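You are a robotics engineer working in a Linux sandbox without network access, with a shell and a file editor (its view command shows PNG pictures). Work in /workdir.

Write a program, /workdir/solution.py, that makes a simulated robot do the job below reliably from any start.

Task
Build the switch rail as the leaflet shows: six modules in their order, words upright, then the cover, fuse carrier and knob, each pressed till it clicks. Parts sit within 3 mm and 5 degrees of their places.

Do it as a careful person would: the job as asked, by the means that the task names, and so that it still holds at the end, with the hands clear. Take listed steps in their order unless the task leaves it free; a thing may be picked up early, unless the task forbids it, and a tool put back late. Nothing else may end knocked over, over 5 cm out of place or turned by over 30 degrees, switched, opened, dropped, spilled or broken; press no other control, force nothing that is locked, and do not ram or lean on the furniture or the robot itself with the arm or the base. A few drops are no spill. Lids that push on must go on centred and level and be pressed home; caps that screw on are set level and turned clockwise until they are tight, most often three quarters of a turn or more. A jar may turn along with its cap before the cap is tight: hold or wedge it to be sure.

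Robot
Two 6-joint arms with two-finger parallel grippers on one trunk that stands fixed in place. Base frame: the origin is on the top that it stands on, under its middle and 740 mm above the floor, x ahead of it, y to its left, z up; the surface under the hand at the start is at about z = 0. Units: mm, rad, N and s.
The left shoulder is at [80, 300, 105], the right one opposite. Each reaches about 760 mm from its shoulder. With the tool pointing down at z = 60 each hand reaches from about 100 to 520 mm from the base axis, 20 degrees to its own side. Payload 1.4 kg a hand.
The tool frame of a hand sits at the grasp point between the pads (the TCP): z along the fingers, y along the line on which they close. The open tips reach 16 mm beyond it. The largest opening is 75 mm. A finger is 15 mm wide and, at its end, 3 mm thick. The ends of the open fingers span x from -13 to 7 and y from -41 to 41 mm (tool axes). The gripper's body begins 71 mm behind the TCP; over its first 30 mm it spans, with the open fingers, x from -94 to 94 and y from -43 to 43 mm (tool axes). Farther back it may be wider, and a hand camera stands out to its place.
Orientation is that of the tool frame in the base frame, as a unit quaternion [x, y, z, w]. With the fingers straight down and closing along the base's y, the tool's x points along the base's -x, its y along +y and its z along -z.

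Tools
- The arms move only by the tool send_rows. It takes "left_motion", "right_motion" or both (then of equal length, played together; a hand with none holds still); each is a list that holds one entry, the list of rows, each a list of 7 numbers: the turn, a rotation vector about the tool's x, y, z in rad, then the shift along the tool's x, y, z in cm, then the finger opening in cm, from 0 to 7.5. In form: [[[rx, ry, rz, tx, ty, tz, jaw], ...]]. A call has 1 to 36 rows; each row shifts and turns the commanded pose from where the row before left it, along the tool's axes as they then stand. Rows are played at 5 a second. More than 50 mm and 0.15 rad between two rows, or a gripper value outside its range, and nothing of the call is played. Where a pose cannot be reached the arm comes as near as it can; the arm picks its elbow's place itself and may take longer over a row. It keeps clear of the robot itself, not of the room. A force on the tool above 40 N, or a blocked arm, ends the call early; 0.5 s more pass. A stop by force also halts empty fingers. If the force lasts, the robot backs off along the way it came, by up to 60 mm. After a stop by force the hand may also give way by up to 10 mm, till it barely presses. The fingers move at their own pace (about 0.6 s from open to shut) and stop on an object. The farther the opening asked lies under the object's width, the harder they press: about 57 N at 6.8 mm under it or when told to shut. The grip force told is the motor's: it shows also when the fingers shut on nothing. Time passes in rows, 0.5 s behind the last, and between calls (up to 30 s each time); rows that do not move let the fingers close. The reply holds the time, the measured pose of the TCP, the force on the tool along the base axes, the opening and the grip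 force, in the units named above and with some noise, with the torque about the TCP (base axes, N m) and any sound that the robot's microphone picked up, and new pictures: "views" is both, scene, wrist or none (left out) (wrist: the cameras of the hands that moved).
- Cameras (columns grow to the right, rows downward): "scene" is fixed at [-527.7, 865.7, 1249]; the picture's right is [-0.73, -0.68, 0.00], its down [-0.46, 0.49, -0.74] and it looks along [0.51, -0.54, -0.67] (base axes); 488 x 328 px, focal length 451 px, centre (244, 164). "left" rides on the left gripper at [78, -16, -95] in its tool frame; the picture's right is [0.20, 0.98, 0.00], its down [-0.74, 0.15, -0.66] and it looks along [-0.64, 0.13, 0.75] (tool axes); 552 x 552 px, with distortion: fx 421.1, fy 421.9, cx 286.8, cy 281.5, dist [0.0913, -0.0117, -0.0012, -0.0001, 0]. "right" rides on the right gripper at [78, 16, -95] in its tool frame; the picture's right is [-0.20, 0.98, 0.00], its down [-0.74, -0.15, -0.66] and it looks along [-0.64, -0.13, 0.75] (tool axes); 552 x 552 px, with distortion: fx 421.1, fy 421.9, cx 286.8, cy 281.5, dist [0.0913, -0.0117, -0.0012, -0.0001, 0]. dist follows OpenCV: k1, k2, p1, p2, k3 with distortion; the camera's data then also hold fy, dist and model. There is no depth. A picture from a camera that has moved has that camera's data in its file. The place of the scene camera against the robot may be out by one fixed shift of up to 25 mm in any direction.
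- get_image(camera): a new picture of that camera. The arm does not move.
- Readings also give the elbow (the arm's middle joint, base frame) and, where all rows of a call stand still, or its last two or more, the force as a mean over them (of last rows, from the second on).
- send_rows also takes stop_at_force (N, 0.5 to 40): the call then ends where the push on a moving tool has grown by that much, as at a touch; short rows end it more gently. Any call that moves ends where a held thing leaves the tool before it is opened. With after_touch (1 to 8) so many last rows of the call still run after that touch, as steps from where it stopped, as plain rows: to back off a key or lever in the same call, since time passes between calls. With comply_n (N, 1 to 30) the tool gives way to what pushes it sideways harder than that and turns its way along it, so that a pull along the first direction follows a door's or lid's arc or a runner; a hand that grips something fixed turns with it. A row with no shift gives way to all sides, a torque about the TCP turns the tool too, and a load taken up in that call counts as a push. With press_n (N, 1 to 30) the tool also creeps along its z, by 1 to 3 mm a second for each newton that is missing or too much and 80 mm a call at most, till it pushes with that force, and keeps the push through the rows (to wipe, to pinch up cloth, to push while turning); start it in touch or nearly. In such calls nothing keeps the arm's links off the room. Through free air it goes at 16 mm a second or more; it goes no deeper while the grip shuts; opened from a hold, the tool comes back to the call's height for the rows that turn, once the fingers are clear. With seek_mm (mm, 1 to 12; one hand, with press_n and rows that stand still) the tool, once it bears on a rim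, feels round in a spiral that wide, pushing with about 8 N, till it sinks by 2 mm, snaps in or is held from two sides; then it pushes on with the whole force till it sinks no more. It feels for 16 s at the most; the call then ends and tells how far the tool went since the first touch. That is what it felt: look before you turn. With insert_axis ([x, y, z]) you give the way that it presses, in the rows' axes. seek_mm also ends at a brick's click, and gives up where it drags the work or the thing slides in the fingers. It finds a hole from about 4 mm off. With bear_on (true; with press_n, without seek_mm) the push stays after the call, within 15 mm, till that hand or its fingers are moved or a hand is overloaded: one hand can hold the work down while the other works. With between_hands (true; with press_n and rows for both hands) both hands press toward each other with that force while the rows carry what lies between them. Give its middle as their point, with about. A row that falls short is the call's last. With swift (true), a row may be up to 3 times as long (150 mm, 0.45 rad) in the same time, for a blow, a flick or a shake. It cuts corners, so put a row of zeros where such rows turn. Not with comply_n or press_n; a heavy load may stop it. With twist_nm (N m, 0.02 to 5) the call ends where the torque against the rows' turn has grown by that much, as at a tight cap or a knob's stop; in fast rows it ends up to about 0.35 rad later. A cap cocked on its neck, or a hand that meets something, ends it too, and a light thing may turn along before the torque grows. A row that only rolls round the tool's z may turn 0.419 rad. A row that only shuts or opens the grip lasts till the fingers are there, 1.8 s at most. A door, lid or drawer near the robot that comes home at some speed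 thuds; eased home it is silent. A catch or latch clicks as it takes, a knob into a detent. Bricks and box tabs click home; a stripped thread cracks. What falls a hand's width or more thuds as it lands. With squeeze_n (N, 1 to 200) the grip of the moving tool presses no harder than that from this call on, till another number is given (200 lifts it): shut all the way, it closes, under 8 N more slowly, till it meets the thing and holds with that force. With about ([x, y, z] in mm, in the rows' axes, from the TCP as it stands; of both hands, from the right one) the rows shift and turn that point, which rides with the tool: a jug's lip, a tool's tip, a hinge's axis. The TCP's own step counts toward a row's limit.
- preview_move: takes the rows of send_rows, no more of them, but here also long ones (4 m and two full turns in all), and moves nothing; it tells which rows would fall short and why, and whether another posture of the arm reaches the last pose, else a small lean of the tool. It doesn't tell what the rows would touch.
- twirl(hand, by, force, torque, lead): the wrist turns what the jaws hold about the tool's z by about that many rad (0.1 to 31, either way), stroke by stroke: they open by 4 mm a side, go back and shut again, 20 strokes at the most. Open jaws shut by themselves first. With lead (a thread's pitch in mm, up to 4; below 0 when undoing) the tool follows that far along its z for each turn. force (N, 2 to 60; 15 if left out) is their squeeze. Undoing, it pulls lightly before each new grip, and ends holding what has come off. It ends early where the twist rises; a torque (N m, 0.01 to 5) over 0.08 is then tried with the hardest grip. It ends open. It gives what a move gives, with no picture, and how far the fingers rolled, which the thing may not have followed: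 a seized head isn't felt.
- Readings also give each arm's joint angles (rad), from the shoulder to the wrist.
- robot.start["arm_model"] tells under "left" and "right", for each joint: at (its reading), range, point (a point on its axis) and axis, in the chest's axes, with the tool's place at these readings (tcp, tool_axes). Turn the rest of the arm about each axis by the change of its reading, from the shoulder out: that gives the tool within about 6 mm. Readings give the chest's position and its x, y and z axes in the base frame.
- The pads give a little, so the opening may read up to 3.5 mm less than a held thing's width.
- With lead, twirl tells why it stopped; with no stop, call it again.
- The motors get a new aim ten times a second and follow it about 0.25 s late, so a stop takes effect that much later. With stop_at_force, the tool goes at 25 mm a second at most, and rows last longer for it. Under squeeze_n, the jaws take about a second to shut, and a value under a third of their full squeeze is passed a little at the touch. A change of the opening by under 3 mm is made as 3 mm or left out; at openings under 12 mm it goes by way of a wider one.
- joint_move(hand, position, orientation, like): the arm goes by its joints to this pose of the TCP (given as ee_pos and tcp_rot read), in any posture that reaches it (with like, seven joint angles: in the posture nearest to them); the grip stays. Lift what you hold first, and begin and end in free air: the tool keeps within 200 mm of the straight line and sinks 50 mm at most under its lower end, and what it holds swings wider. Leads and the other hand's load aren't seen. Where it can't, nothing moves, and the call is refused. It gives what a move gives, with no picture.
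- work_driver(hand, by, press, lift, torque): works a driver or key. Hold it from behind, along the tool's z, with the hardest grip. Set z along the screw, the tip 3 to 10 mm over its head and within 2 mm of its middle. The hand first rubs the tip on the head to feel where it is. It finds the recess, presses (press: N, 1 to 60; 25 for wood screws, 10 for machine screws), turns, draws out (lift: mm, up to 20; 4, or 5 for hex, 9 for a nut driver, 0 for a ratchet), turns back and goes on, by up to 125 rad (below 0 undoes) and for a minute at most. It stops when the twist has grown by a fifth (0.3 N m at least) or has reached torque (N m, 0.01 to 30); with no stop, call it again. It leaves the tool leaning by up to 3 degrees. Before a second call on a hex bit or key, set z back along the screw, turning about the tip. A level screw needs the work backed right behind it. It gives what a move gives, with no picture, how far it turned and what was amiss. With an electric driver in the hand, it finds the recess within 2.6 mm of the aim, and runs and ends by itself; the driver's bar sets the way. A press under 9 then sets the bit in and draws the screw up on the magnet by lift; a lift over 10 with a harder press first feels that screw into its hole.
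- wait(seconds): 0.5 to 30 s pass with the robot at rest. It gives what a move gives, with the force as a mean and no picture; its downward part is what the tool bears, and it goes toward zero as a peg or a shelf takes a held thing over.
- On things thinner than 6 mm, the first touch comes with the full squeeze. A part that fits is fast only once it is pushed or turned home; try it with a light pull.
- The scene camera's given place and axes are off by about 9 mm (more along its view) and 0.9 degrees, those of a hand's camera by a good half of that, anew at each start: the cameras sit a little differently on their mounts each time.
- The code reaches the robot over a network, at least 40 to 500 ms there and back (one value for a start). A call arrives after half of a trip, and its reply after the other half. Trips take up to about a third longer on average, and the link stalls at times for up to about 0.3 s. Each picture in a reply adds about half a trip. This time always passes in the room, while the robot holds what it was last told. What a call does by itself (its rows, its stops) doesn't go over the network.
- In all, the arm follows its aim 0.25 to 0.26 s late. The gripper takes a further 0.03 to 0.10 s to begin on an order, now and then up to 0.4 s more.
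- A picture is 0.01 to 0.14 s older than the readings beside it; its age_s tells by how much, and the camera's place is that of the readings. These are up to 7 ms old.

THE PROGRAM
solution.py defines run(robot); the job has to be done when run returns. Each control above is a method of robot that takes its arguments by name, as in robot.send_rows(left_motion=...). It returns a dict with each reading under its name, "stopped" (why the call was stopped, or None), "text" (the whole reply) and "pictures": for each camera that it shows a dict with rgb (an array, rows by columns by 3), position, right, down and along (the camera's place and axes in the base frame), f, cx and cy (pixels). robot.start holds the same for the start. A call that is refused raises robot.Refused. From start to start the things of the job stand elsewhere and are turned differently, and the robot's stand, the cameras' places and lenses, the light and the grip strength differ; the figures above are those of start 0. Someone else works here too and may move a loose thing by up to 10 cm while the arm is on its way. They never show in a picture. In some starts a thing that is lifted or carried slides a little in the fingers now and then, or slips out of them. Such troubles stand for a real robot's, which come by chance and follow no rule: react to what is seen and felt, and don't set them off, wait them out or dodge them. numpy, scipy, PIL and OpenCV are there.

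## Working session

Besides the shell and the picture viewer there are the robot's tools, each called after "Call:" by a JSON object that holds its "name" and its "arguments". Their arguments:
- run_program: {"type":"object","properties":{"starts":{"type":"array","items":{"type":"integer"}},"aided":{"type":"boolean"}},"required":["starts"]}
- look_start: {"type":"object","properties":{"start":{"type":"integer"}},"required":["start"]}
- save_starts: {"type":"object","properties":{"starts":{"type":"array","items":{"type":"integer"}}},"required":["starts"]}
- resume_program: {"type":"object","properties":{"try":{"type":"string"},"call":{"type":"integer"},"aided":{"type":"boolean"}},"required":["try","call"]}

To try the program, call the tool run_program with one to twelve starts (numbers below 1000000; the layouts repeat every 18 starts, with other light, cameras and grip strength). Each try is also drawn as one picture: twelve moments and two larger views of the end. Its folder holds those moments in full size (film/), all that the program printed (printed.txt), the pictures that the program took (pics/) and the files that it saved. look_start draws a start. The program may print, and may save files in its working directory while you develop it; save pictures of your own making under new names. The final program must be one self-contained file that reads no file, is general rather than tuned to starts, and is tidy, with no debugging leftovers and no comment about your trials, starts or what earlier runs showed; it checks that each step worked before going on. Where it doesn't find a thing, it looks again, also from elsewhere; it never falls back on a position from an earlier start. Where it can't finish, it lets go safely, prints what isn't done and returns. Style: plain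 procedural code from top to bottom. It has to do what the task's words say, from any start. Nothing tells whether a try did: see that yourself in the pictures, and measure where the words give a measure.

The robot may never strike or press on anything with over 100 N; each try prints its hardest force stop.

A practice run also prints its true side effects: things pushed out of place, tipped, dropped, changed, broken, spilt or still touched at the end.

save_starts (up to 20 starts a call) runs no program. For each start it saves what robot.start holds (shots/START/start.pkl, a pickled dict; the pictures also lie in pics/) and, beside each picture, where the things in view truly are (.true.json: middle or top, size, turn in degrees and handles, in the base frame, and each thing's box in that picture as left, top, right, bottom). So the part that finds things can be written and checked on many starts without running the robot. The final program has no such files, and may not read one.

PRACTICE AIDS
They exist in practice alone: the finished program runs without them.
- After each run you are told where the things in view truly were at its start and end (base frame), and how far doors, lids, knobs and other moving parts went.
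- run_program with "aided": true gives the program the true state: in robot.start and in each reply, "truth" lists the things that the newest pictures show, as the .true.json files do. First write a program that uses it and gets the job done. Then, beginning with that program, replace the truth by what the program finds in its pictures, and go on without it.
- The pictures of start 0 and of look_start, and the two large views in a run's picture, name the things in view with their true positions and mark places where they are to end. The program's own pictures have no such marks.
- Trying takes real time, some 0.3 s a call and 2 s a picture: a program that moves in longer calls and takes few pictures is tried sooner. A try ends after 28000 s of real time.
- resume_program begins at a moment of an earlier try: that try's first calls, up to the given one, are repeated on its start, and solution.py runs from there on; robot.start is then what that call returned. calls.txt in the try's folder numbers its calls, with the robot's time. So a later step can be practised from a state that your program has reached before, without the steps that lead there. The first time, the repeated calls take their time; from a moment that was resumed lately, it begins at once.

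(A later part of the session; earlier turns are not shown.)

```bash
cd /workdir/dev; cat src/4_survey.py
```

```text
# ---------------------------------------------------------------- calibration

LOOSE = np.array([20, 20, 20, 0.15, 0.15, 0.15])
ON_MAT = np.array([30, 30, 0.6, 0.008, 0.008, 1])
NEAR_MAT = np.array([30, 30, 2.5, 0.012, 0.012, 1])
ERROR_SPREAD = np.r_[np.array([1.5, 1.5, 1.5, 3, 2, 4]) * DEG, [0.8] * 3, [0.3 * DEG] * 3]
SIGHT_SPREAD = np.r_[0.8, 0.8, 0.8, 0.25 * DEG, 0.25 * DEG, 0.2 * DEG]


def calibrate_camera(job, hand):
    """Finds where the camera really sits from the fingers' outlines at three openings."""
    arm = job["arms"][hand]
    for _ in range(3):
        sights = []
        for opening in (75, 45, 15):
            set_jaw(job, hand, opening)
            view = look(job, hand)
            rack = silhouette(view, [box(122, 160, -100, -52, BLACK, x=-39)], inv(arm["given_mount"]))
            sights.append((view, np.eye(4), fingers(view["opening"])[:3] + fingers(view["opening"])[4:7],
                           view["inside"] & ~rack, ()))
        fits = [fit_edges(sights, shift(z=depth) @ inv(arm["given_mount"]), np.array([78, 0, -95]),
                          np.array([6, 6, 8, 0.006, 0.006, 0.006]), (30, 20, 14, 8, 5, 3, 2), 1.5)
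                for depth in (0, -8, 8)]
        pose, agreement = max(fits, key=lambda fit: fit[1])
        if agreement > 0.5:
            arm["mount"] = inv(pose)
            arm["view"] = look(job, hand)
            return
        glide(job, hand, shift(x=-70) @ tool_now(job, hand))
    raise Setback("the %s camera does not show the fingers clearly" % hand)


def error_effects(arm, q, point):
    """How each of the arm's errors shifts and turns a thing seen at the point."""
    tool, joints, axes = chain(arm, q + arm["errors"][:6])
    R = tool[:3, :3]
    return np.block([[np.cross(axes, point - joints).T, R, np.cross(R.T, point - tool[:3, 3]).T],
                     [axes.T, np.zeros((3, 3)), R]])


def calibrate_arms(job):
    """Fits both arms' errors and the rail's place to all sightings of the rail."""
    arms, top = job["arms"], np.array([0, 0, RAIL_TOP])
    stiffness = 1 / np.r_[ERROR_SPREAD, ERROR_SPREAD, 1e3, 1e3, 10] ** 2
    for round_ in range(5):
        H = np.diag(stiffness)
        g = -stiffness * np.r_[arms["left"]["errors"], arms["right"]["errors"], 0, 0, 0]
        for sighting in job["sightings"]:
            first = 12 * HANDS.index(sighting["hand"])
            miss = offset(camera_of(job, sighting) @ sighting["rail"], job["rail"], top) / SIGHT_SPREAD
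            J = np.zeros((6, 27))
            J[:, first:first + 12] = error_effects(arms[sighting["hand"]], sighting["q"], apply(job["rail"], top))
            J[[0, 1, 5], [24, 25, 26]] = -1
            J /= SIGHT_SPREAD[:, None]
            weight = 1 / (1 + (miss @ miss) / 20) if round_ else 1
            H, g = H + weight * J.T @ J, g + weight * J.T @ miss
        step = np.linalg.solve(H, g)
        for i, hand in enumerate(HANDS):
            arms[hand]["errors"] = arms[hand]["errors"] + step[12 * i:12 * i + 12]
        job["rail"] = nudge(job["rail"], np.r_[step[24:26], 0, 0, 0, step[26]], job["rail"][:3, 3])
    job["doubt"] = np.linalg.inv(H)


def rail_pieces(job):
    return SHAPES["rail"] + [piece for name in job["seated"] for piece in moved(SHAPES[name], SEATS[name])]


def see_rail(job, view, free=None):
    """The rail's pose as this picture shows it, or None."""
    camera, pieces, top = camera_of(job, view), rail_pieces(job), np.array([0, 0, RAIL_TOP])
    free = view["free"] if free is None else free
    if sum(sighting["hand"] == view["hand"] for sighting in job["sightings"]) >= 4:
        starts, slack, spans = [job["rail"]], np.r_[2, 2, 2, [0.01] * 3], (10, 6, 4, 3, 2)
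    else:
        turned = job["rail"] @ frame(spin(2, np.arange(-9, 10, 3) * DEG))
        starts = [pose for _, pose in match(view, camera, pieces, turned, free, 45, 3)[:3]]
        slack, spans = LOOSE, (16, 12, 8, 6, 4, 3, 2)
    fits = [fit_edges([(view, camera, pieces, free, ())], pose, top, slack, spans, 4) for pose in starts]
    pose, agreement = max(fits, key=lambda fit: fit[1], default=(None, 0))
    return pose if agreement > 0.62 else None


def note_rail(job, view):
    """Adds a picture that shows much of the rail to the calibration."""
    camera = camera_of(job, view)
    if paint_agreement(view, camera, SHAPES["rail"][:9], job["rail"], view["free"])[0] < 0.55:
        return False
    pose = see_rail(job, view)
    if pose is not None:
        job["sightings"].append(dict(hand=view["hand"], q=view["q"], rail=inv(camera) @ pose))
        calibrate_arms(job)
    return pose is not None


def viewpoints(job, hand, target, distances):
    """Safe poses from which the camera sees the target: poses, motor angles and view directions."""
    arm = job["arms"][hand]
    yaw, tilt, roll, distance = (a.ravel() for a in np.meshgrid(
        np.arange(0, 360, 15) * DEG, np.arange(-42, 29, 10) * DEG, np.array([-20, 0, 20]) * DEG, distances))
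    R = spin(2, yaw) @ DOWN @ spin(1, -tilt) @ spin(0, roll)
    beams = R @ (arm["mount"][:3, :3] @ [0, -0.25, 0.97])
    G = frame(R, target - beams * distance[:, None] - R @ arm["mount"][:3, 3])
    q, margin = reach(arm, G)
    G, q, beams = G[margin > 0.08], q[margin > 0.08], beams[margin > 0.08]
    safe = room_gauge(job, hand, PARKED)(q).min(1) > 15
    return G[safe], q[safe], beams[safe]


def study_rail(job, hand):
    """Looks at the rail from the postures that tell most about this arm's errors."""
    arm, first = job["arms"][hand], 12 * HANDS.index(hand)
    park(job, OTHER[hand])
    tried, views = [], []
    for _ in range(12):
        top = apply(job["rail"], [0, 0, RAIL_TOP])
        G, q, beams = viewpoints(job, hand, top, (210, 260, 310, 360))
        doubt = job["doubt"][first:first + 12, first:first + 12]
        effects = [error_effects(arm, angles, top) / SIGHT_SPREAD[:, None] for angles in q]
        worth = np.array([np.linalg.slogdet(np.eye(6) + J @ doubt @ J.T)[1] for J in effects])
        worth -= 4 * abs(G[:, :3, 0] @ job["rail"][:3, 0]) ** 4 + 20 * np.maximum(0, beams[:, 2] + 0.7)
        for angles in tried:
            worth -= 5 * (np.abs(q - angles).max(1) < 0.35)
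        tried.append(q[worth.argmax()])
        try:
            travel(job, hand, G[worth.argmax()])
        except Setback:
            continue
        view = look(job, hand)
        views += [view] * note_rail(job, view)
        if len(views) == 4:
            break
    if sum(sighting["hand"] == hand for sighting in job["sightings"]) < 3:
        raise Setback("the %s camera does not get a clear view of the rail" % hand)
    return views


# ---------------------------------------------------------------- finding things

GRID = (27, 63)
CELLS = np.c_[np.indices(GRID).reshape(2, -1).T * 20 + [40, -620], np.full(np.prod(GRID), 12.0)]


def unexplained(job, view, but=None):
    """The free pixels that belong to nothing known, apart from the part `but`."""
    M, known = inv(camera_of(job, view)), []
    for arm in job["arms"].values():
        x, y, _ = arm["points"][0]
        known += [box(84, 208, 0, 12, BLACK, x=x, y=y), box(110, 90, 0, 170, BLACK, x=x + 10, y=y)]
    known += [drum(104, 104, 0, 300, BLACK, sides=10)]
    if job["rail"] is not None:
        known += moved(rail_pieces(job), job["rail"])
    for name, pose in [*job["furniture"], *job["loose"].items()]:
        known += moved(SHAPES[name], pose) if name != but else []
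    arm = job["arms"][view["hand"]]
    if arm["load"] is not None:
        known += moved(SHAPES[arm["load"]["name"]], true_tool(arm, view["q"]) @ arm["load"]["pose"])
    return view["free"] & ~silhouette(view, known, M, 4)


def find_large(job, views, name, yaws, area=lambda x, y: True):
    """The pose on the mat at which a large flat thing best fits all pictures, and how well it does."""
    grain = 3.0
    xs, ys = np.meshgrid(np.arange(-60, 800, grain), np.arange(-800, 800, grain))
    sights = [(view, inv(camera_of(job, view)), unexplained(job, view, name)) for view in views]
    half = int(np.linalg.norm(corners_of(SHAPES[name])[:, :2], axis=1).max() / grain) + 6
    cells = grain * np.dstack([*np.meshgrid(*[np.arange(-half, half + 1)] * 2), np.full((2 * half + 1,) * 2, 400 / grain)])
    depth, paints, _ = cast(SHAPES[name], cells.reshape(-1, 3), np.tile([0, 0, -1.0], (cells[..., 0].size, 1)))
    heights, paints = (400 - depth).reshape(cells.shape[:2]), paints.reshape(cells.shape[:2])
    low = (paints != MAT) & (heights < 65)
    rim = (cv2.dilate(low.astype(np.uint8), disc(4)) > 0) & (paints == MAT)
    levels = np.where(low, np.round(np.maximum(heights, 0) / 10) * 10, 0)
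    layers = []
    for level, paint in set(zip(levels[low | rim], paints[low | rim])):
        total, count = 0, 0.01
        for view, M, free in sights:
            seen = apply(M, np.dstack([xs, ys, np.full(xs.shape, level)]))
            pixels = project(view["K"], np.dstack([seen[..., :2], np.maximum(seen[..., 2], 1)]))
            shown = sample(free.astype(np.float32), pixels)
            total = total + shown * (1 + sample(view["scores"][paint].astype(np.float32), pixels / 2) / 2)
            count = count + shown
        layers.append(((total / count).astype(np.float32), ((low | rim) & (levels == level) & (paints == paint))))
    best = (-np.inf, None)
    for yaw in yaws:
        rotation, fit = cv2.getRotationMatrix2D((half, half), -yaw / DEG, 1), np.zeros(xs.shape, np.float32)
        for scores, stencil in layers:
            stencil = cv2.warpAffine(stencil.astype(np.float32), rotation, stencil.shape)
            fit += cv2.filter2D(scores, -1, stencil, borderType=cv2.BORDER_CONSTANT)
        fit = np.where(area(xs, ys), fit / (low | rim).sum(), -np.inf)
        i = np.unravel_index(fit.argmax(), fit.shape)
        if fit[i] > best[0]:
            best = (fit[i], frame(spin(2, yaw), (xs[i], ys[i], 0)))
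    return best[1], best[0]


def lying_poses(name, x, y):
    """The part's poses on the mat at a place, without those that look like another."""
    rests = {KNOB: [0, 2], CARRIER: [0, 1, 3, 5, 7], COVER: [0]}.get(name, [0, 1, 3, 5])
    poses = []
    for rest in RESTS[name][rests]:
        level = abs(rest[2, 2]) > 0.99
        yaws = [0] if level and name == KNOB else np.arange(0, 180 if level else 360, 12)
        poses += [frame(spin(2, yaw * DEG), (x, y, 0)) @ rest for yaw in yaws]
    return np.array(poses)


def refine(job, view, name, pose, slack=ON_MAT):
    """Fits a part's edges; returns its pose, how sure that is (0 to 1) and the share of it that shows."""
    camera = camera_of(job, view)
    screens = moved(rail_pieces(job), job["rail"])
    screens += [piece for other, M in job["loose"].items() if other != name for piece in moved(SHAPES[other], M)]
    far = size(apply(pose, MIDDLES[name]) - camera[:3, 3])
    spans = [max(2, round(span * 200 / far)) for span in (7, 5, 3, 2, 1.5)]
    if name == KNOB and abs(pose[2, 2]) > 0.9:
        slack = np.r_[slack[:5], 0.001]
    pose, edges = fit_edges([(view, camera, SHAPES[name], view["free"], screens)], pose, MIDDLES[name],
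                            slack, spans, 4 if name == COVER else 1.5)
    shown, paints = paint_agreement(view, camera, SHAPES[name], pose, view["free"])
    return pose, edges * np.sqrt(paints), shown


def identify(job, view, names, place, free, span):
    """The part among the names that best explains the picture near a place: name, pose, sureness, share shown."""
    camera, found = camera_of(job, view), []
    for name in names:
        matches = match(view, camera, SHAPES[name], lying_poses(name, *place[:2]), free, span, 2)
        found += [(gain, name, pose) for gain, pose in matches[:3]]
    found.sort(key=lambda item: -item[0])
    results = [(gain, name, *refine(job, view, name, pose))
               for gain, name, pose in found[:5] if gain > max(150, 0.75 * found[0][0])]
    return max(results, key=lambda result: result[0] * result[3], default=(0, None, None, 0, 0))[1:]


def missing(job):
    held = [arm["load"]["name"] for arm in job["arms"].values() if arm["load"] is not None]
    return [name for name in PARTS if name not in (*job["loose"], *job["seated"], *held)]


def forget(job, name):
    if name in job["loose"]:
        job["last"][name] = job["loose"].pop(name)[:3, 3]
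    job["read"].discard(name)


def recognise(job, view, name):
    """Checks a module's top against those of the others; swaps the names if another fits far better."""
    if name not in MODULES:
        return name
    M = inv(camera_of(job, view)) @ job["loose"][name]
    outline = project(view["K"], apply(M, box(24, 32, 24, 46, MAT)["corners"]))
    pixels = np.dstack(np.meshgrid(*np.linspace(outline.min(0), outline.max(0), 40).T))
    area = np.ptp(outline, axis=0).prod() * (M[2, 3] / view["K"][0, 0] / 40) ** 2
    scores = np.array([sample(score.astype(np.float32), pixels / 2).ravel() for score in view["scores"]])
    scores[MAT], scores[[WHITE, GREY, METAL]] = np.maximum(scores[MAT], -2), scores[[WHITE, GREY, METAL]].max(0)
    scores *= area * sample(unexplained(job, view, name).astype(np.float32), pixels).ravel()
    beams, fits = rays(view["K"], pixels).reshape(-1, 3) @ M[:3, :3], {}
    for other in set(MODULES) & {*job["loose"], *missing(job)}:
        fits[other] = scores[cast(SHAPES[other], inv(M)[:3, 3], beams)[1], np.arange(len(beams))].sum()
    best = max(fits, key=lambda other: fits[other] + 150 * (other == name))
    if best != name:
        print("    SWAP", name, best, {k[:4]: int(v) for k, v in fits.items()})  #DBG
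        poses = {best: job["loose"].pop(name), name: job["loose"].pop(best, None)}
        job["loose"].update({key: pose for key, pose in poses.items() if pose is not None})
        job["read"] -= {name, best}
    return best


def find_near(job, view, name, span):
    """Fits a part within span mm of its last place; returns as refine does, and notes a sure fit."""
    old, middle = job["loose"][name], MIDDLES[name]
    turned = np.array([nudge(old, np.r_[0, 0, 0, 0, 0, angle * DEG], apply(old, middle)) for angle in (-5, 0, 5)])
    matches = match(view, camera_of(job, view), SHAPES[name], turned, unexplained(job, view, name), span, 1.5)
    fits = [refine(job, view, name, pose, NEAR_MAT) for pose in [old] + [pose for _, pose in matches[:1]]]
    pose, sure, shown = max(fits, key=lambda fit: fit[1])
    if sure > 0.42 and shown > 0.3:
        job["loose"][name] = nudge(old, offset(old, pose, middle) * [1, 1, 0, 0, 0, 1], apply(old, middle))
    return pose, sure, shown


def take_stock(job, view, but=None):
    """Brings the places of the parts that a near picture shows up to date."""
    camera = camera_of(job, view)
    for name in PARTS:
        if name == but or name not in job["loose"] or size(job["loose"][name][:3, 3] - camera[:3, 3]) > 330:
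            continue
        if paint_agreement(view, camera, SHAPES[name], job["loose"][name], unexplained(job, view, name))[0] > 0.8:
            old = job["loose"][name]  #DBG
            pose, sure, shown = find_near(job, view, name, 15)
            if sure < 0.42 or size(offset(old, pose, MIDDLES[name])[:2]) > 5: trace(job, view, name, pose, "stock", sure=sure, shown=shown, moved=offset(old, pose, MIDDLES[name]))  #DBG
            if sure < 0.25:
                forget(job, name)
            elif sure > 0.42:
                recognise(job, view, name)
    if missing(job):
        spot_parts(job, view)


def spot_parts(job, view):
    """Explains the patches in a picture that are not mat by small parts; notes those that are clear."""
    camera, K = camera_of(job, view), view["K"]
    free = unexplained(job, view)
    rows, columns = np.indices(free.shape)
    beams = rays(K, np.dstack([columns, rows])) @ camera[:3, :3].T
    depth = (15 - camera[2, 3]) / np.minimum(beams[..., 2], -0.01)
    places = camera[:3, 3] + beams * depth[..., None]
    near = (depth < 480) & (places[..., 0] > 20) & (places[..., 0] < 620) & (abs(places[..., 1]) < 640)
    odd = cv2.resize(view["scores"][MAT].astype(np.float32), free.shape[::-1]) < -2.5
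    odd &= near
    for _ in range(12):
        wanted = [name for name in missing(job) if name != COVER]
        patches = cv2.GaussianBlur((odd & free).astype(np.float32), (0, 0), 7 * K[0, 0] / camera[2, 3])
        seed = np.unravel_index(patches.argmax(), patches.shape)
        if patches[seed] < 0.4 or not wanted:
            return
        around = np.linalg.norm(places - places[seed], axis=2) < 40
        tints = {name: (view["scores"][paint][(around & free)[::2, ::2]] > -0.5).sum() for name, paint in ROCKERS.items()}
        names = [max(tints, key=tints.get), FUSE, DIMMER, CARRIER, KNOB]
        name, pose, sure, shown = identify(job, view, names, places[seed], free, 20)
        label = name if name in wanted or name not in MODULES else wanted[0] if wanted[0] in MODULES else None
        if name is not None and sure > .4: trace(job, view, name, pose, "spot", sure=sure, shown=shown, at=pose[:3, 3], label=label)  #DBG
        if label in wanted and sure > 0.55 and shown > 0.85:
            job["loose"][label] = pose
            recognise(job, view, label)
        if name is not None and sure > 0.4:
            free &= ~silhouette(view, SHAPES[name], inv(camera) @ pose, 4)
        odd &= np.linalg.norm(places - places[seed], axis=2) > (12 if sure > 0.4 else 25)


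def spot_cover(job, views):
    pose, fit = find_large(job, views, COVER, np.arange(0, 180, 3) * DEG)
    print("    cover fit %.2f" % fit, pose[:2, 3])  #DBG
    if fit > 0.3:
        job["loose"][COVER] = pose


def coverage(view, cameras, free):
    """How well (0 to 1) the camera shows each cell of the mat from each of some poses."""
    seen = apply(inv(cameras), CELLS).astype(np.float32)
    distance = np.linalg.norm(seen, axis=2)
    pixels = project(view["K"], np.maximum(seen, [-np.inf, -np.inf, 1]))
    shown = sample(cv2.erode(free.astype(np.float32), disc(15), borderValue=0), pixels)
    return shown * np.clip((460 - distance) / 120, 0, 1) * np.clip(cameras[:, 2, 3:] / distance * 5 - 2.5, 0, 1)


def explore(job, wanted, hands, count):
    """Up to count pictures, each from where it shows most of the cells that are still wanted."""
    wanted = wanted * (gaps(CELLS, fixed_blocks(job)) > 5)
    for _ in range(count):
        crowd = cv2.GaussianBlur(wanted.reshape(GRID), (0, 0), 3, borderType=cv2.BORDER_CONSTANT)
        target, options = CELLS[crowd.argmax()], []
        for hand in hands:
            arm = job["arms"][hand]
            G, q, _ = viewpoints(job, hand, target, (250, 310))
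            if len(G):
                shown = coverage(arm["view"], G @ arm["mount"], arm["view"]["free"])
                worth = shown @ wanted / (1 + 0.06 * np.abs(q - angles_now(job, hand)).sum(1))
                options.append((worth.max(), hand, G[worth.argmax()], shown[worth.argmax()]))
        wanted = wanted * np.where(np.linalg.norm(CELLS - target, axis=1) < 60, 0.7, 1)
        if not options:
            continue
        _, hand, goal, shown = max(options, key=lambda option: option[0])
        wanted = wanted * (1 - 0.5 * shown)
        try:
            park(job, OTHER[hand])
            job["arms"][hand]["jaw"] = 15
            travel(job, hand, goal)
        except Setback:
            continue
        view = look(job, hand)
        wanted = wanted * (1 - 0.85 * coverage(view, camera_of(job, view)[None], unexplained(job, view))[0])
        yield view


def in_reach(job):
    """How likely each cell of the mat is to hold a part: near the rail and within the arms' reach."""
    stretch = np.min([np.linalg.norm(CELLS - arm["points"][0], axis=1) for arm in job["arms"].values()], axis=0)
    middle = 0 if job["rail"] is None else job["rail"][1, 3]
    return np.clip((560 - stretch) / 80, 0, 1) * np.clip((560 - abs(CELLS[:, 1] - middle)) / 150, 0.05, 1)


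def locate(job, name, views=()):
    """Looks for a part unless its place is known: round where it was last, and where the views leave gaps."""
    if name in job["loose"]:
        return
    wanted, recent = in_reach(job), []
    if name in job["last"]:
        wanted = wanted + 300 * np.exp(-np.square(CELLS - job["last"][name])[:, :2].sum(1) / 90 ** 2)
    for view in views:
        wanted *= 1 - 0.9 * coverage(view, camera_of(job, view)[None], unexplained(job, view))[0]
    for view in explore(job, wanted, HANDS, 24):
        recent = [*recent[-2:], view]
        take_stock(job, view)
        if COVER in missing(job):
            spot_cover(job, recent)
        if name in job["loose"]:
            return
    raise Unseen("the %s is not in sight" % name)


def survey(job):
    """Calibrates cameras and arms, and finds the rail, the things to keep clear of and the parts."""
    for hand in HANDS:
        calibrate_camera(job, hand)
    views = []
    for _ in range(2):
        for hand in HANDS:
            side = CELLS[:, 1] * job["arms"][hand]["points"][0, 1] >= 0
            views += explore(job, in_reach(job) * side * job["dice"].uniform(0.8, 1, len(CELLS)), [hand], 6)
        rail, fit = find_large(job, views, "rail", np.arange(-130, -49, 4) * DEG)
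        print("    rail fit %.2f" % fit, rail[:2, 3])  #DBG
        if fit > 0.15:
            break
    else:
        raise Setback("the rail is not in sight")
    job["rail"] = rail
    calibrate_arms(job)
    for view in views:
        note_rail(job, view)
    for hand in HANDS[::-1]:
        views += study_rail(job, hand)
    keep_views(job, views)  #DBG
    job["furniture"], job["floor"] = [], 35
    for name, area in (("leaflet", lambda x, y: x > job["rail"][0, 3]),
                       ("carton", lambda x, y: y > 250), ("carton", lambda x, y: y < -250)):
        pose, fit = find_large(job, views, name, np.arange(-110, -69, 2) * DEG, area)
        print("    %s fit %.2f" % (name, fit), pose[:2, 3], np.arctan2(pose[1, 0], pose[0, 0]) / DEG)  #DBG
        if fit > 0.1:
            job["furniture"].append((name, pose))
    spot_cover(job, views)
    for view in views:
        spot_parts(job, view)
    for name in PARTS:
        locate(job, name, views)
```

```bash
cd /workdir/dev; cat src/5_plan.py src/6_handling.py
```

```text
# ---------------------------------------------------------------- planning regrasps

FLIP = frame(spin(2, np.pi))
YAWS = np.arange(24) * 15 * DEG


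def grasps_round(axis, point, width, depth, angles, cost=0.0, final=False):
    """Grasps that close along one of the part's axes at a point, the tips going depth mm past it."""
    level = [spin(2, 90 * DEG), np.eye(3), spin(1, 90 * DEG) @ spin(2, 90 * DEG)][axis] @ DOWN
    return [dict(pose=frame(spin(axis, angle * DEG) @ level @ spin(2, roll), point) @ shift(z=depth - TIP),
                 width=width, cost=cost, final=final) for angle in angles for roll in (0, np.pi)]


def grasps_of(name):
    """The ways to hold a part; with the final ones it can be pressed into its seat."""
    around, leans = np.arange(-180, 180, 7.5), np.arange(-30, 31, 15)
    if name in MODULES:
        height = corners_of(SHAPES[name])[:, 2].max()
        return (grasps_round(1, (0, 0, 25), 32, 0, [0], final=True)
                + grasps_round(1, (0, 0, 23), 46, 6, around)
                + grasps_round(0, (0, 0, 23), 28, 6, around, 0.5)
                + grasps_round(1, (0, 0, 23), 46, -2, [*leans - 82, *leans + 82], 1.5)
                + grasps_round(2, (0, 0, height / 2), height, 4, [*leans, *leans + 180], 1.5))
    if name == CARRIER:
        return (grasps_round(1, (0, 0, 11), 27, 0, [0], final=True)
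                + grasps_round(1, (0, 0, 13), 27, 3, around, 0.3)
                + grasps_round(0, (0, 0, 13), 16, 3, around, 0.5)
                + [grasp for y in (-8, 8) for grasp in grasps_round(0, (0, y, 12.5), 16, 0, leans, 1.5)])
    if name == KNOB:
        level = grasps_round(1, (0, 0, 6), 27, 0, [0], final=True) + grasps_round(1, (0, 0, 9), 27, 3, [-30, -15, 15, 30])
        return ([dict(grasp, pose=frame(spin(2, yaw)) @ grasp["pose"]) for grasp in level for yaw in YAWS[:12]]
                + grasps_round(1, (0, 0, 9), 27, 4, around, 0.3))
    return [grasp for x in (0, -31, 31) for grasp in
            grasps_round(1, (x, 0, 2), 58, 0, [0], abs(x) / 30, final=True)
            + grasps_round(1, (x, 0, 3.5), 58, 0, leans / 1.5, 0.3 + abs(x) / 30)
            + grasps_round(0, (x, 0, 3.5), 5, 0, leans / 1.5, 1 + abs(x) / 30)]


GRASPS = {name: grasps_of(name) for name in PARTS}


def hover_over(G):
    return shift(z=8) @ G @ shift(z=-27)


def grasp_costs(job, name, poses, blocks, spare=None):
    """How awkward each grasp is, by (pose of the part, hand and grasp); inf where it can't be done.

    The fingertips count only where spare tells how much wider than the part they open.
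    """
    grasps, tables = GRASPS[name], []
    held = np.array([grasp["pose"] for grasp in grasps])
    ends = apply(held, [(x, y, TIP) for x in (-6, 6) for y in (-20, 20)])
    lowest = (ends @ poses[:, 2, :3].T + poses[:, 2, 3]).min(1).T
    level = abs(poses[:, 2, :3] @ held[:, :3, 1].T) < 0.2
    i, j = np.nonzero((poses[:, 2, :3] @ held[:, :3, 2].T < -0.6) & level & (lowest > 1.4))
    G, widths = poses[i] @ held[j], np.array([grasp["width"] for grasp in grasps])[j]
    for hand, arm in job["arms"].items():
        around = blocks + arm_blocks(job, OTHER[hand], PARKED)
        q, margin = reach(arm, G)
        margin = np.minimum(margin, reach(arm, hover_over(G))[1])
        gap = np.full(len(G), -np.inf)
        for width in np.unique(widths):
            balls, rows = hand_balls(width + (spare or 0)), (widths == width) & (margin > 0.01)
            balls = balls if spare else balls[balls[:, 3] > 5]
            gap[rows] = np.minimum(clearance(G[rows], balls, around), own_gap(arm, q[rows], G[rows]))
        rows, body = gap > -4, hand_balls(0)[hand_balls(0)[:, 3] > 20]
        own = np.zeros(len(G))
        own[rows] = (gaps(apply(G[rows], body[:, :3]), trunk_blocks(job)) - body[:, 3]).min(1)
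        own = np.minimum(own, own_gap(arm, q, G))
        cost = (4 * np.exp(-np.maximum(gap, -9) / 4) + 5 * np.exp(-np.maximum(own, -9) / 9)
                + 4 * np.exp(-np.maximum(margin, 0) / 0.07) + G[:, 2, 2] + 1)
        table = np.full((len(poses), len(grasps)), np.inf)
        table[i, j] = np.where(rows, cost, np.inf)
        tables.append(table + [grasp["cost"] for grasp in grasps])
    return np.hstack(tables)


def staging_poses(job, name, blocks):
    """Poses at free spots of the mat, by (spot and rest, yaw), and how cramped each is."""
    grid = np.array([(x, y, 10.0) for x in range(110, 450, 15) for y in range(-450, 451, 15)])
    stretch = np.min([np.hypot(*(grid - arm["points"][0])[:, :2].T) for arm in job["arms"].values()], axis=0)
    room, spots = np.minimum(gaps(grid, blocks), 110) - abs(stretch - 290) / 4, []
    while len(spots) < 26 and room.max() > 20:
        spots.append(grid[room.argmax()] * [1, 1, 0])
        room[np.linalg.norm(grid - grid[room.argmax()], axis=1) < 55] = 0
    rests = RESTS[name][{COVER: [0], KNOB: [0, 2]}.get(name, [0, 1])]
    poses = np.array([frame(spin(2, YAWS), spot) @ rest for spot in spots for rest in rests])
    outline = edge_samples([box(*np.ptp(corners_of(SHAPES[name]), axis=0)[:2], 0, 8, MAT)], 40)[0]
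    gap = gaps(apply(poses, outline), blocks).min(-1)
    return poses, np.where(gap > 18, 3 * np.exp(-gap / 20), np.inf)


def seats_of(name):
    """The poses in the rail's frame at which the part is right."""
    return SEATS[name] @ frame(spin(2, [0] if name in ROCKERS else YAWS if name == KNOB else [0, np.pi]))


def across(tools):
    """Whether the fingers close across the rail, well away from the neighbours, at poses in its frame."""
    return abs(tools[..., 0, 1]) < 0.55


def spare_place(job, name, number):
    """A free place near the hand at which the part can be set down with the grasp that holds it."""
    blocks = fixed_blocks(job) + part_blocks(job)
    poses, cramp = staging_poses(job, name, blocks)
    poses = poses.reshape(-1, 4, 4)
    here = tool_now(job, HANDS[number // len(GRASPS[name])])[:3, 3]
    cost = grasp_costs(job, name, poses, blocks)[:, number] + cramp.ravel()
    cost += np.linalg.norm(poses[:, :3, 3] - here, axis=1) / 100 + job["dice"].random(len(cost))
    if np.isinf(cost.min()):
        raise Setback("no place to set the %s down" % name)
    return poses[cost.argmin()]


def plan(job, name):
    """The next step of the best way to seat the part: hand, grasp, and where to put it (None: its seat)."""
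    pose, blocks = job["loose"][name], fixed_blocks(job) + part_blocks(job, name)
    seats = job["rail"] @ seats_of(name)
    fit = across(seats_of(name)[:, None] @ [grasp["pose"] for grasp in GRASPS[name]])
    fit &= [grasp["final"] for grasp in GRASPS[name]]
    finish = np.where(np.tile(fit, 2), grasp_costs(job, name, seats, blocks), np.inf).min(0)
    wide, narrow = (grasp_costs(job, name, pose[None], blocks, spare)[0] for spare in (14, 7))
    first = np.minimum(wide, narrow + 1) + job["failures"][name]
    choice, target = (first + finish).argmin(), None
    if first[choice] + finish[choice] > 3:
        poses, cramp = staging_poses(job, name, blocks)
        table = grasp_costs(job, name, poses.reshape(-1, 4, 4), blocks) + cramp.reshape(-1, 1)
        regrasp = lambda to_go: np.minimum(to_go, 3 + (table + (table + to_go[:, None]).min(0)).min(1))
        to_go = regrasp(regrasp(regrasp((table + finish).min(1))))
        if name in ROCKERS and name not in job["read"]:
            upright = (poses[..., 2, 2] > 0.9).ravel()
            either = (to_go + np.roll(to_go.reshape(cramp.shape), 12, axis=1).ravel()) / 2
            to_go = np.where(upright, either, regrasp(regrasp(np.where(upright, either, np.inf))))
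        poses = poses.reshape(-1, 4, 4)
        way = sum(np.linalg.norm(poses[:, :3, 3] - end[:3, 3], axis=1) for end in (pose, seats[0]))
        total = 3 + first + table + (to_go + way / 500)[:, None]
        if total.min() < first[choice] + finish[choice]:
            spot, choice = np.unravel_index(total.argmin(), total.shape)
            target = poses[spot]
        job["dbg"] = total.min()  #DBG
    if target is None and np.isinf(first[choice] + finish[choice]):
        raise Setback("no way to take the %s where it lies" % name)
    grasp = GRASPS[name][choice % len(GRASPS[name])]
    job["dbg1"] = first[choice]  #DBG
    opening = grasp["width"] + (14 if wide[choice] <= narrow[choice] + 1 else 7)
    return HANDS[choice // len(GRASPS[name])], dict(grasp, opening=opening, number=choice), target
# ---------------------------------------------------------------- picking and putting down

HELD_FAST = np.array([0.15, 0.1, 0.15, 0.001, 0.001, 0.002])
SLIPPED = np.array([5, 0.3, 5, 0.01, 0.2, 0.02])


def read_word(job, view, pose):
    """Tells which end of the rocker bears the word: 1 if the pose has it right, -1 if reversed, 0 if unclear."""
    M = inv(camera_of(job, view)) @ pose @ shift(z=38.4)
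    eye = inv(M)[:3, 3]
    xs, ys = np.meshgrid(np.arange(-7.5, 7.6, 0.25), np.arange(-11, 11.1, 0.25))
    pixels = project(view["K"], apply(M, np.dstack([xs, ys, 0 * xs])))
    if eye[2] / size(eye) ** 2 < 0.5 / 230 or sample(view["free"].astype(np.float32), pixels).min() < 0.9:
        return 0
    face = sample(view["tones"], pixels)[..., 0]
    ink = abs(face - cv2.GaussianBlur(face, (0, 0), 5))
    below, above = (ink[(abs(xs) > 3) & (abs(xs) < 6.5) & (abs(ys - y) < 3)].mean() for y in (-6, 6))
    if not below > 3 * above: print("    word %.2f %.2f" % (below, above), "slant %.2f" % (eye[2] / size(eye)))  #DBG
    return int(below > 1.8 * above) - int(above > 1.8 * below)


def track(job, view, name, span=15):
    """The part's pose as this picture shows it, if it is still near where it was last seen."""
    old = job["loose"][name]  #DBG
    pose, sure, shown = find_near(job, view, name, span)
    trace(job, view, name, pose, "track", sure=sure, shown=shown, moved=offset(old, pose, MIDDLES[name]))  #DBG
    if sure <= 0.42 or shown <= 0.3:
        forget(job, name)
        raise Lost("the %s is not where it was" % name)
    if recognise(job, view, name) != name:
        raise Lost("that is not the %s" % name)
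    way = read_word(job, view, pose) if name in ROCKERS else 0
    if way:
        job["read"].add(name)
    if way < 0:
        job["loose"][name] = job["loose"][name] @ FLIP
        raise Lost("the %s lies the other way round" % name)
    return pose


def fit_load(job, view, start, slack, spans=(12, 8, 5, 3, 2)):
    arm = job["arms"][view["hand"]]
    name = arm["load"]["name"]
    return fit_edges([(view, arm["mount"], SHAPES[name], view["free"], ())], start, MIDDLES[name], slack, spans,
                     3 if name == COVER else 1.2)


def see_load(job, view):
    """Finds how the part lies in the fingers, allowing for a turn only if the picture asks for it."""
    arm = job["arms"][view["hand"]]
    load = arm["load"]
    fits = [fit_load(job, view, load["pose"], slack) for slack in (HELD_FAST, SLIPPED)]
    if max(edges for _, edges in fits) < 0.65:
        down = -true_tool(arm, view["q"])[2, :3]
        starts = [nudge(load["pose"], np.r_[down * drop, 0, angle * DEG, 0], np.array([0, 0, 10]))
                  for drop in (0, 4, 8) for angle in (-16, -8, 0, 8, 16)]
        fits += [fit_load(job, view, start, SLIPPED) for start in starts]
    pose, edges = max(fits, key=lambda fit: fit[1] + 0.08 * (fit is fits[0]))
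    paints = paint_agreement(view, arm["mount"], SHAPES[load["name"]], pose, view["free"])[1]
    trace(job, view, load["name"], true_tool(arm, view["q"]) @ pose, "load", edges=edges, e0=fits[0][1], e1=fits[1][1], paints=paints, moved=offset(load["pose"], pose, MIDDLES[load["name"]]), w=view["opening"])  #DBG
    if edges * np.sqrt(paints) < 0.35 or abs(view["opening"] - load["width"]) > 3:
        raise Setback("the %s does not lie in the fingers as it should" % load["name"])
    load["pose"], load["edges"] = pose, edges


def load_steady(job, view):
    """Whether the part still lies in the fingers as last seen, whatever is behind it."""
    load = job["arms"][view["hand"]]["load"]
    pose, edges = fit_load(job, view, load["pose"], HELD_FAST / 4, (3, 2))
    trace(job, view, load["name"], true_tool(job["arms"][view["hand"]], view["q"]) @ pose, "steady", edges=edges, moved=offset(load["pose"], pose, MIDDLES[load["name"]]), w=view["opening"])  #DBG
    return edges > 0.55 * load["edges"] and size(offset(load["pose"], pose, MIDDLES[load["name"]])[:3]) < 0.9


def settle(job, hand, goal, tolerance=1.0):
    """Glides to the goal and makes up for the joints' friction."""
    for _ in range(4):
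        if not glide(job, hand, goal, stop_at_force=15):
            raise Setback("the %s hand met something" % hand)
        miss = offset(tool_now(job, hand), goal)
        if size(miss[:3]) < tolerance and size(miss[3:]) < 0.015:
            return
    print("    UNSETTLED", miss * [1, 1, 1, 57, 57, 57], angles_now(job, hand), reach(job["arms"][hand], goal), job["reply"][hand + "_wrist_force"])  #DBG
    if size(miss[:3]) > 3:
        raise Setback("the %s hand does not get there" % hand)


def pick(job, hand, name, grasp):
    """Steers the open fingers round the part by sight, shuts them and lifts it a little."""
    arm = job["arms"][hand]
    park(job, OTHER[hand])
    arm["jaw"] = grasp["opening"]
    travel(job, hand, hover_over(job["loose"][name] @ grasp["pose"]))
    for _ in range(3):
        view = look(job, hand)
        goal = track(job, view, name) @ grasp["pose"]
        miss = offset(tool_now(job, hand), hover_over(goal))
        if size(miss[:3]) < 3.5 and size(miss[3:]) < 0.04:
            break
        glide(job, hand, hover_over(goal))
    take_stock(job, view, name)
    if name not in job["loose"] or clearance(goal, hand_balls(grasp["opening"]), part_blocks(job, name)) < -6:
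        raise Setback("something is in the way of taking the %s" % name)
    settle(job, hand, goal, 1.5)
    pose = track(job, look(job, hand), name, 5)
    if size(offset(tool_now(job, hand), pose @ grasp["pose"])[:3]) > 1.3:
        settle(job, hand, pose @ grasp["pose"], 1.2)
    if grasp["final"] and name in ROCKERS and name not in job["read"]:
        raise Setback("the word on the %s cannot be read" % name)
    if grasp["final"] and name in MODULES:
        arm["jaw"] = grasp["width"] + 7
        send(job, hand, still(job, hand, 5), press_n=3)
    held = inv(tool_now(job, hand)) @ pose
    width = set_jaw(job, hand, 0)
    print("    closed", width, offset(inv(grasp["pose"]), held) * [1, 1, 1, 57, 57, 57])  #DBG
    if not -4 < width - grasp["width"] < 2:
        set_jaw(job, hand, grasp["opening"])
        raise Setback("the fingers did not close properly on the %s" % name)
    squared = offset(held, inv(grasp["pose"]), -held[:3, :3].T @ held[:3, 3]) * [0, 1, 0, 1, 0, 1]
    arm["load"] = dict(name=name, pose=nudge(held, squared, np.zeros(3)), width=width, grasp=grasp)
    job["last"][name] = job["loose"].pop(name)[:3, 3]
    if not glide(job, hand, hover_over(tool_now(job, hand))) or abs(width_now(job, hand) - width) > 3:
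        raise Setback("the %s did not come along" % name)


def let_go(job, hand, pose):
    """Opens the fingers from the part, which stays at the pose, and draws them back."""
    arm = job["arms"][hand]
    set_jaw(job, hand, arm["load"]["grasp"]["width"] + 14)
    job["loose"][arm["load"]["name"]], arm["load"] = pose, None
    glide(job, hand, hover_over(tool_now(job, hand)))


def lower(job, hand, target):
    """Lowers the held part until it touches the mat at the target pose, and lets go."""
    load = job["arms"][hand]["load"]
    goal = target @ inv(load["pose"])
    for _ in range(2):
        if not glide(job, hand, shift(z=8) @ goal, stop_at_force=12):
            break
    else:
        glide(job, hand, shift(z=-9) @ goal, stop_at_force=6)
    pose = tool_now(job, hand) @ load["pose"]
    print("    put", offset(target, pose) * [1, 1, 1, 57, 57, 57], job["reply"][hand + "_wrist_force"])  #DBG
    if not job["reply"]["stopped"] and (pose - target)[2, 3] > 3:
        raise Setback("the %s hand does not get down to the mat" % hand)
    let_go(job, hand, shift(*(pose - target)[:2, 3]) @ target)


def put_down(job, hand, target):
    """Carries the held part to a pose on the mat, sets it down and looks at it."""
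    load = job["arms"][hand]["load"]
    travel(job, hand, hover_over(target @ inv(load["pose"])))
    view = look(job, hand)
    see_load(job, view)
    take_stock(job, view)
    if gaps(apply(target, edge_samples(SHAPES[load["name"]], 15)[0]), part_blocks(job)).min() < 6:
        raise Setback("the place for the %s is not free" % load["name"])
    lower(job, hand, target)
    track(job, look(job, hand), load["name"])


def back_off(job, hand):
    """After a setback: notes whether the hand has lost its part, and lifts the hand clear."""
    arm = job["arms"][hand]
    send(job, hand, still(job, hand, 3))
    if arm["load"] is not None and width_now(job, hand) < min(arm["load"]["width"] - 2, 4):
        job["last"][arm["load"]["name"]] = tool_now(job, hand)[:3, 3]
        job["read"].discard(arm["load"]["name"])
        arm["load"] = None
    if tool_now(job, hand)[2, 3] < 110:
        glide(job, hand, hover_over(tool_now(job, hand)), stop_at_force=30)


def empty_hands(job):
    """Sets down on a free spot whatever a hand still holds."""
    for hand, arm in job["arms"].items():
        if arm["load"] is not None:
            target = spare_place(job, arm["load"]["name"], arm["load"]["grasp"]["number"])
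            travel(job, hand, shift(z=10) @ hover_over(target @ inv(arm["load"]["pose"])))
            lower(job, hand, target)
```

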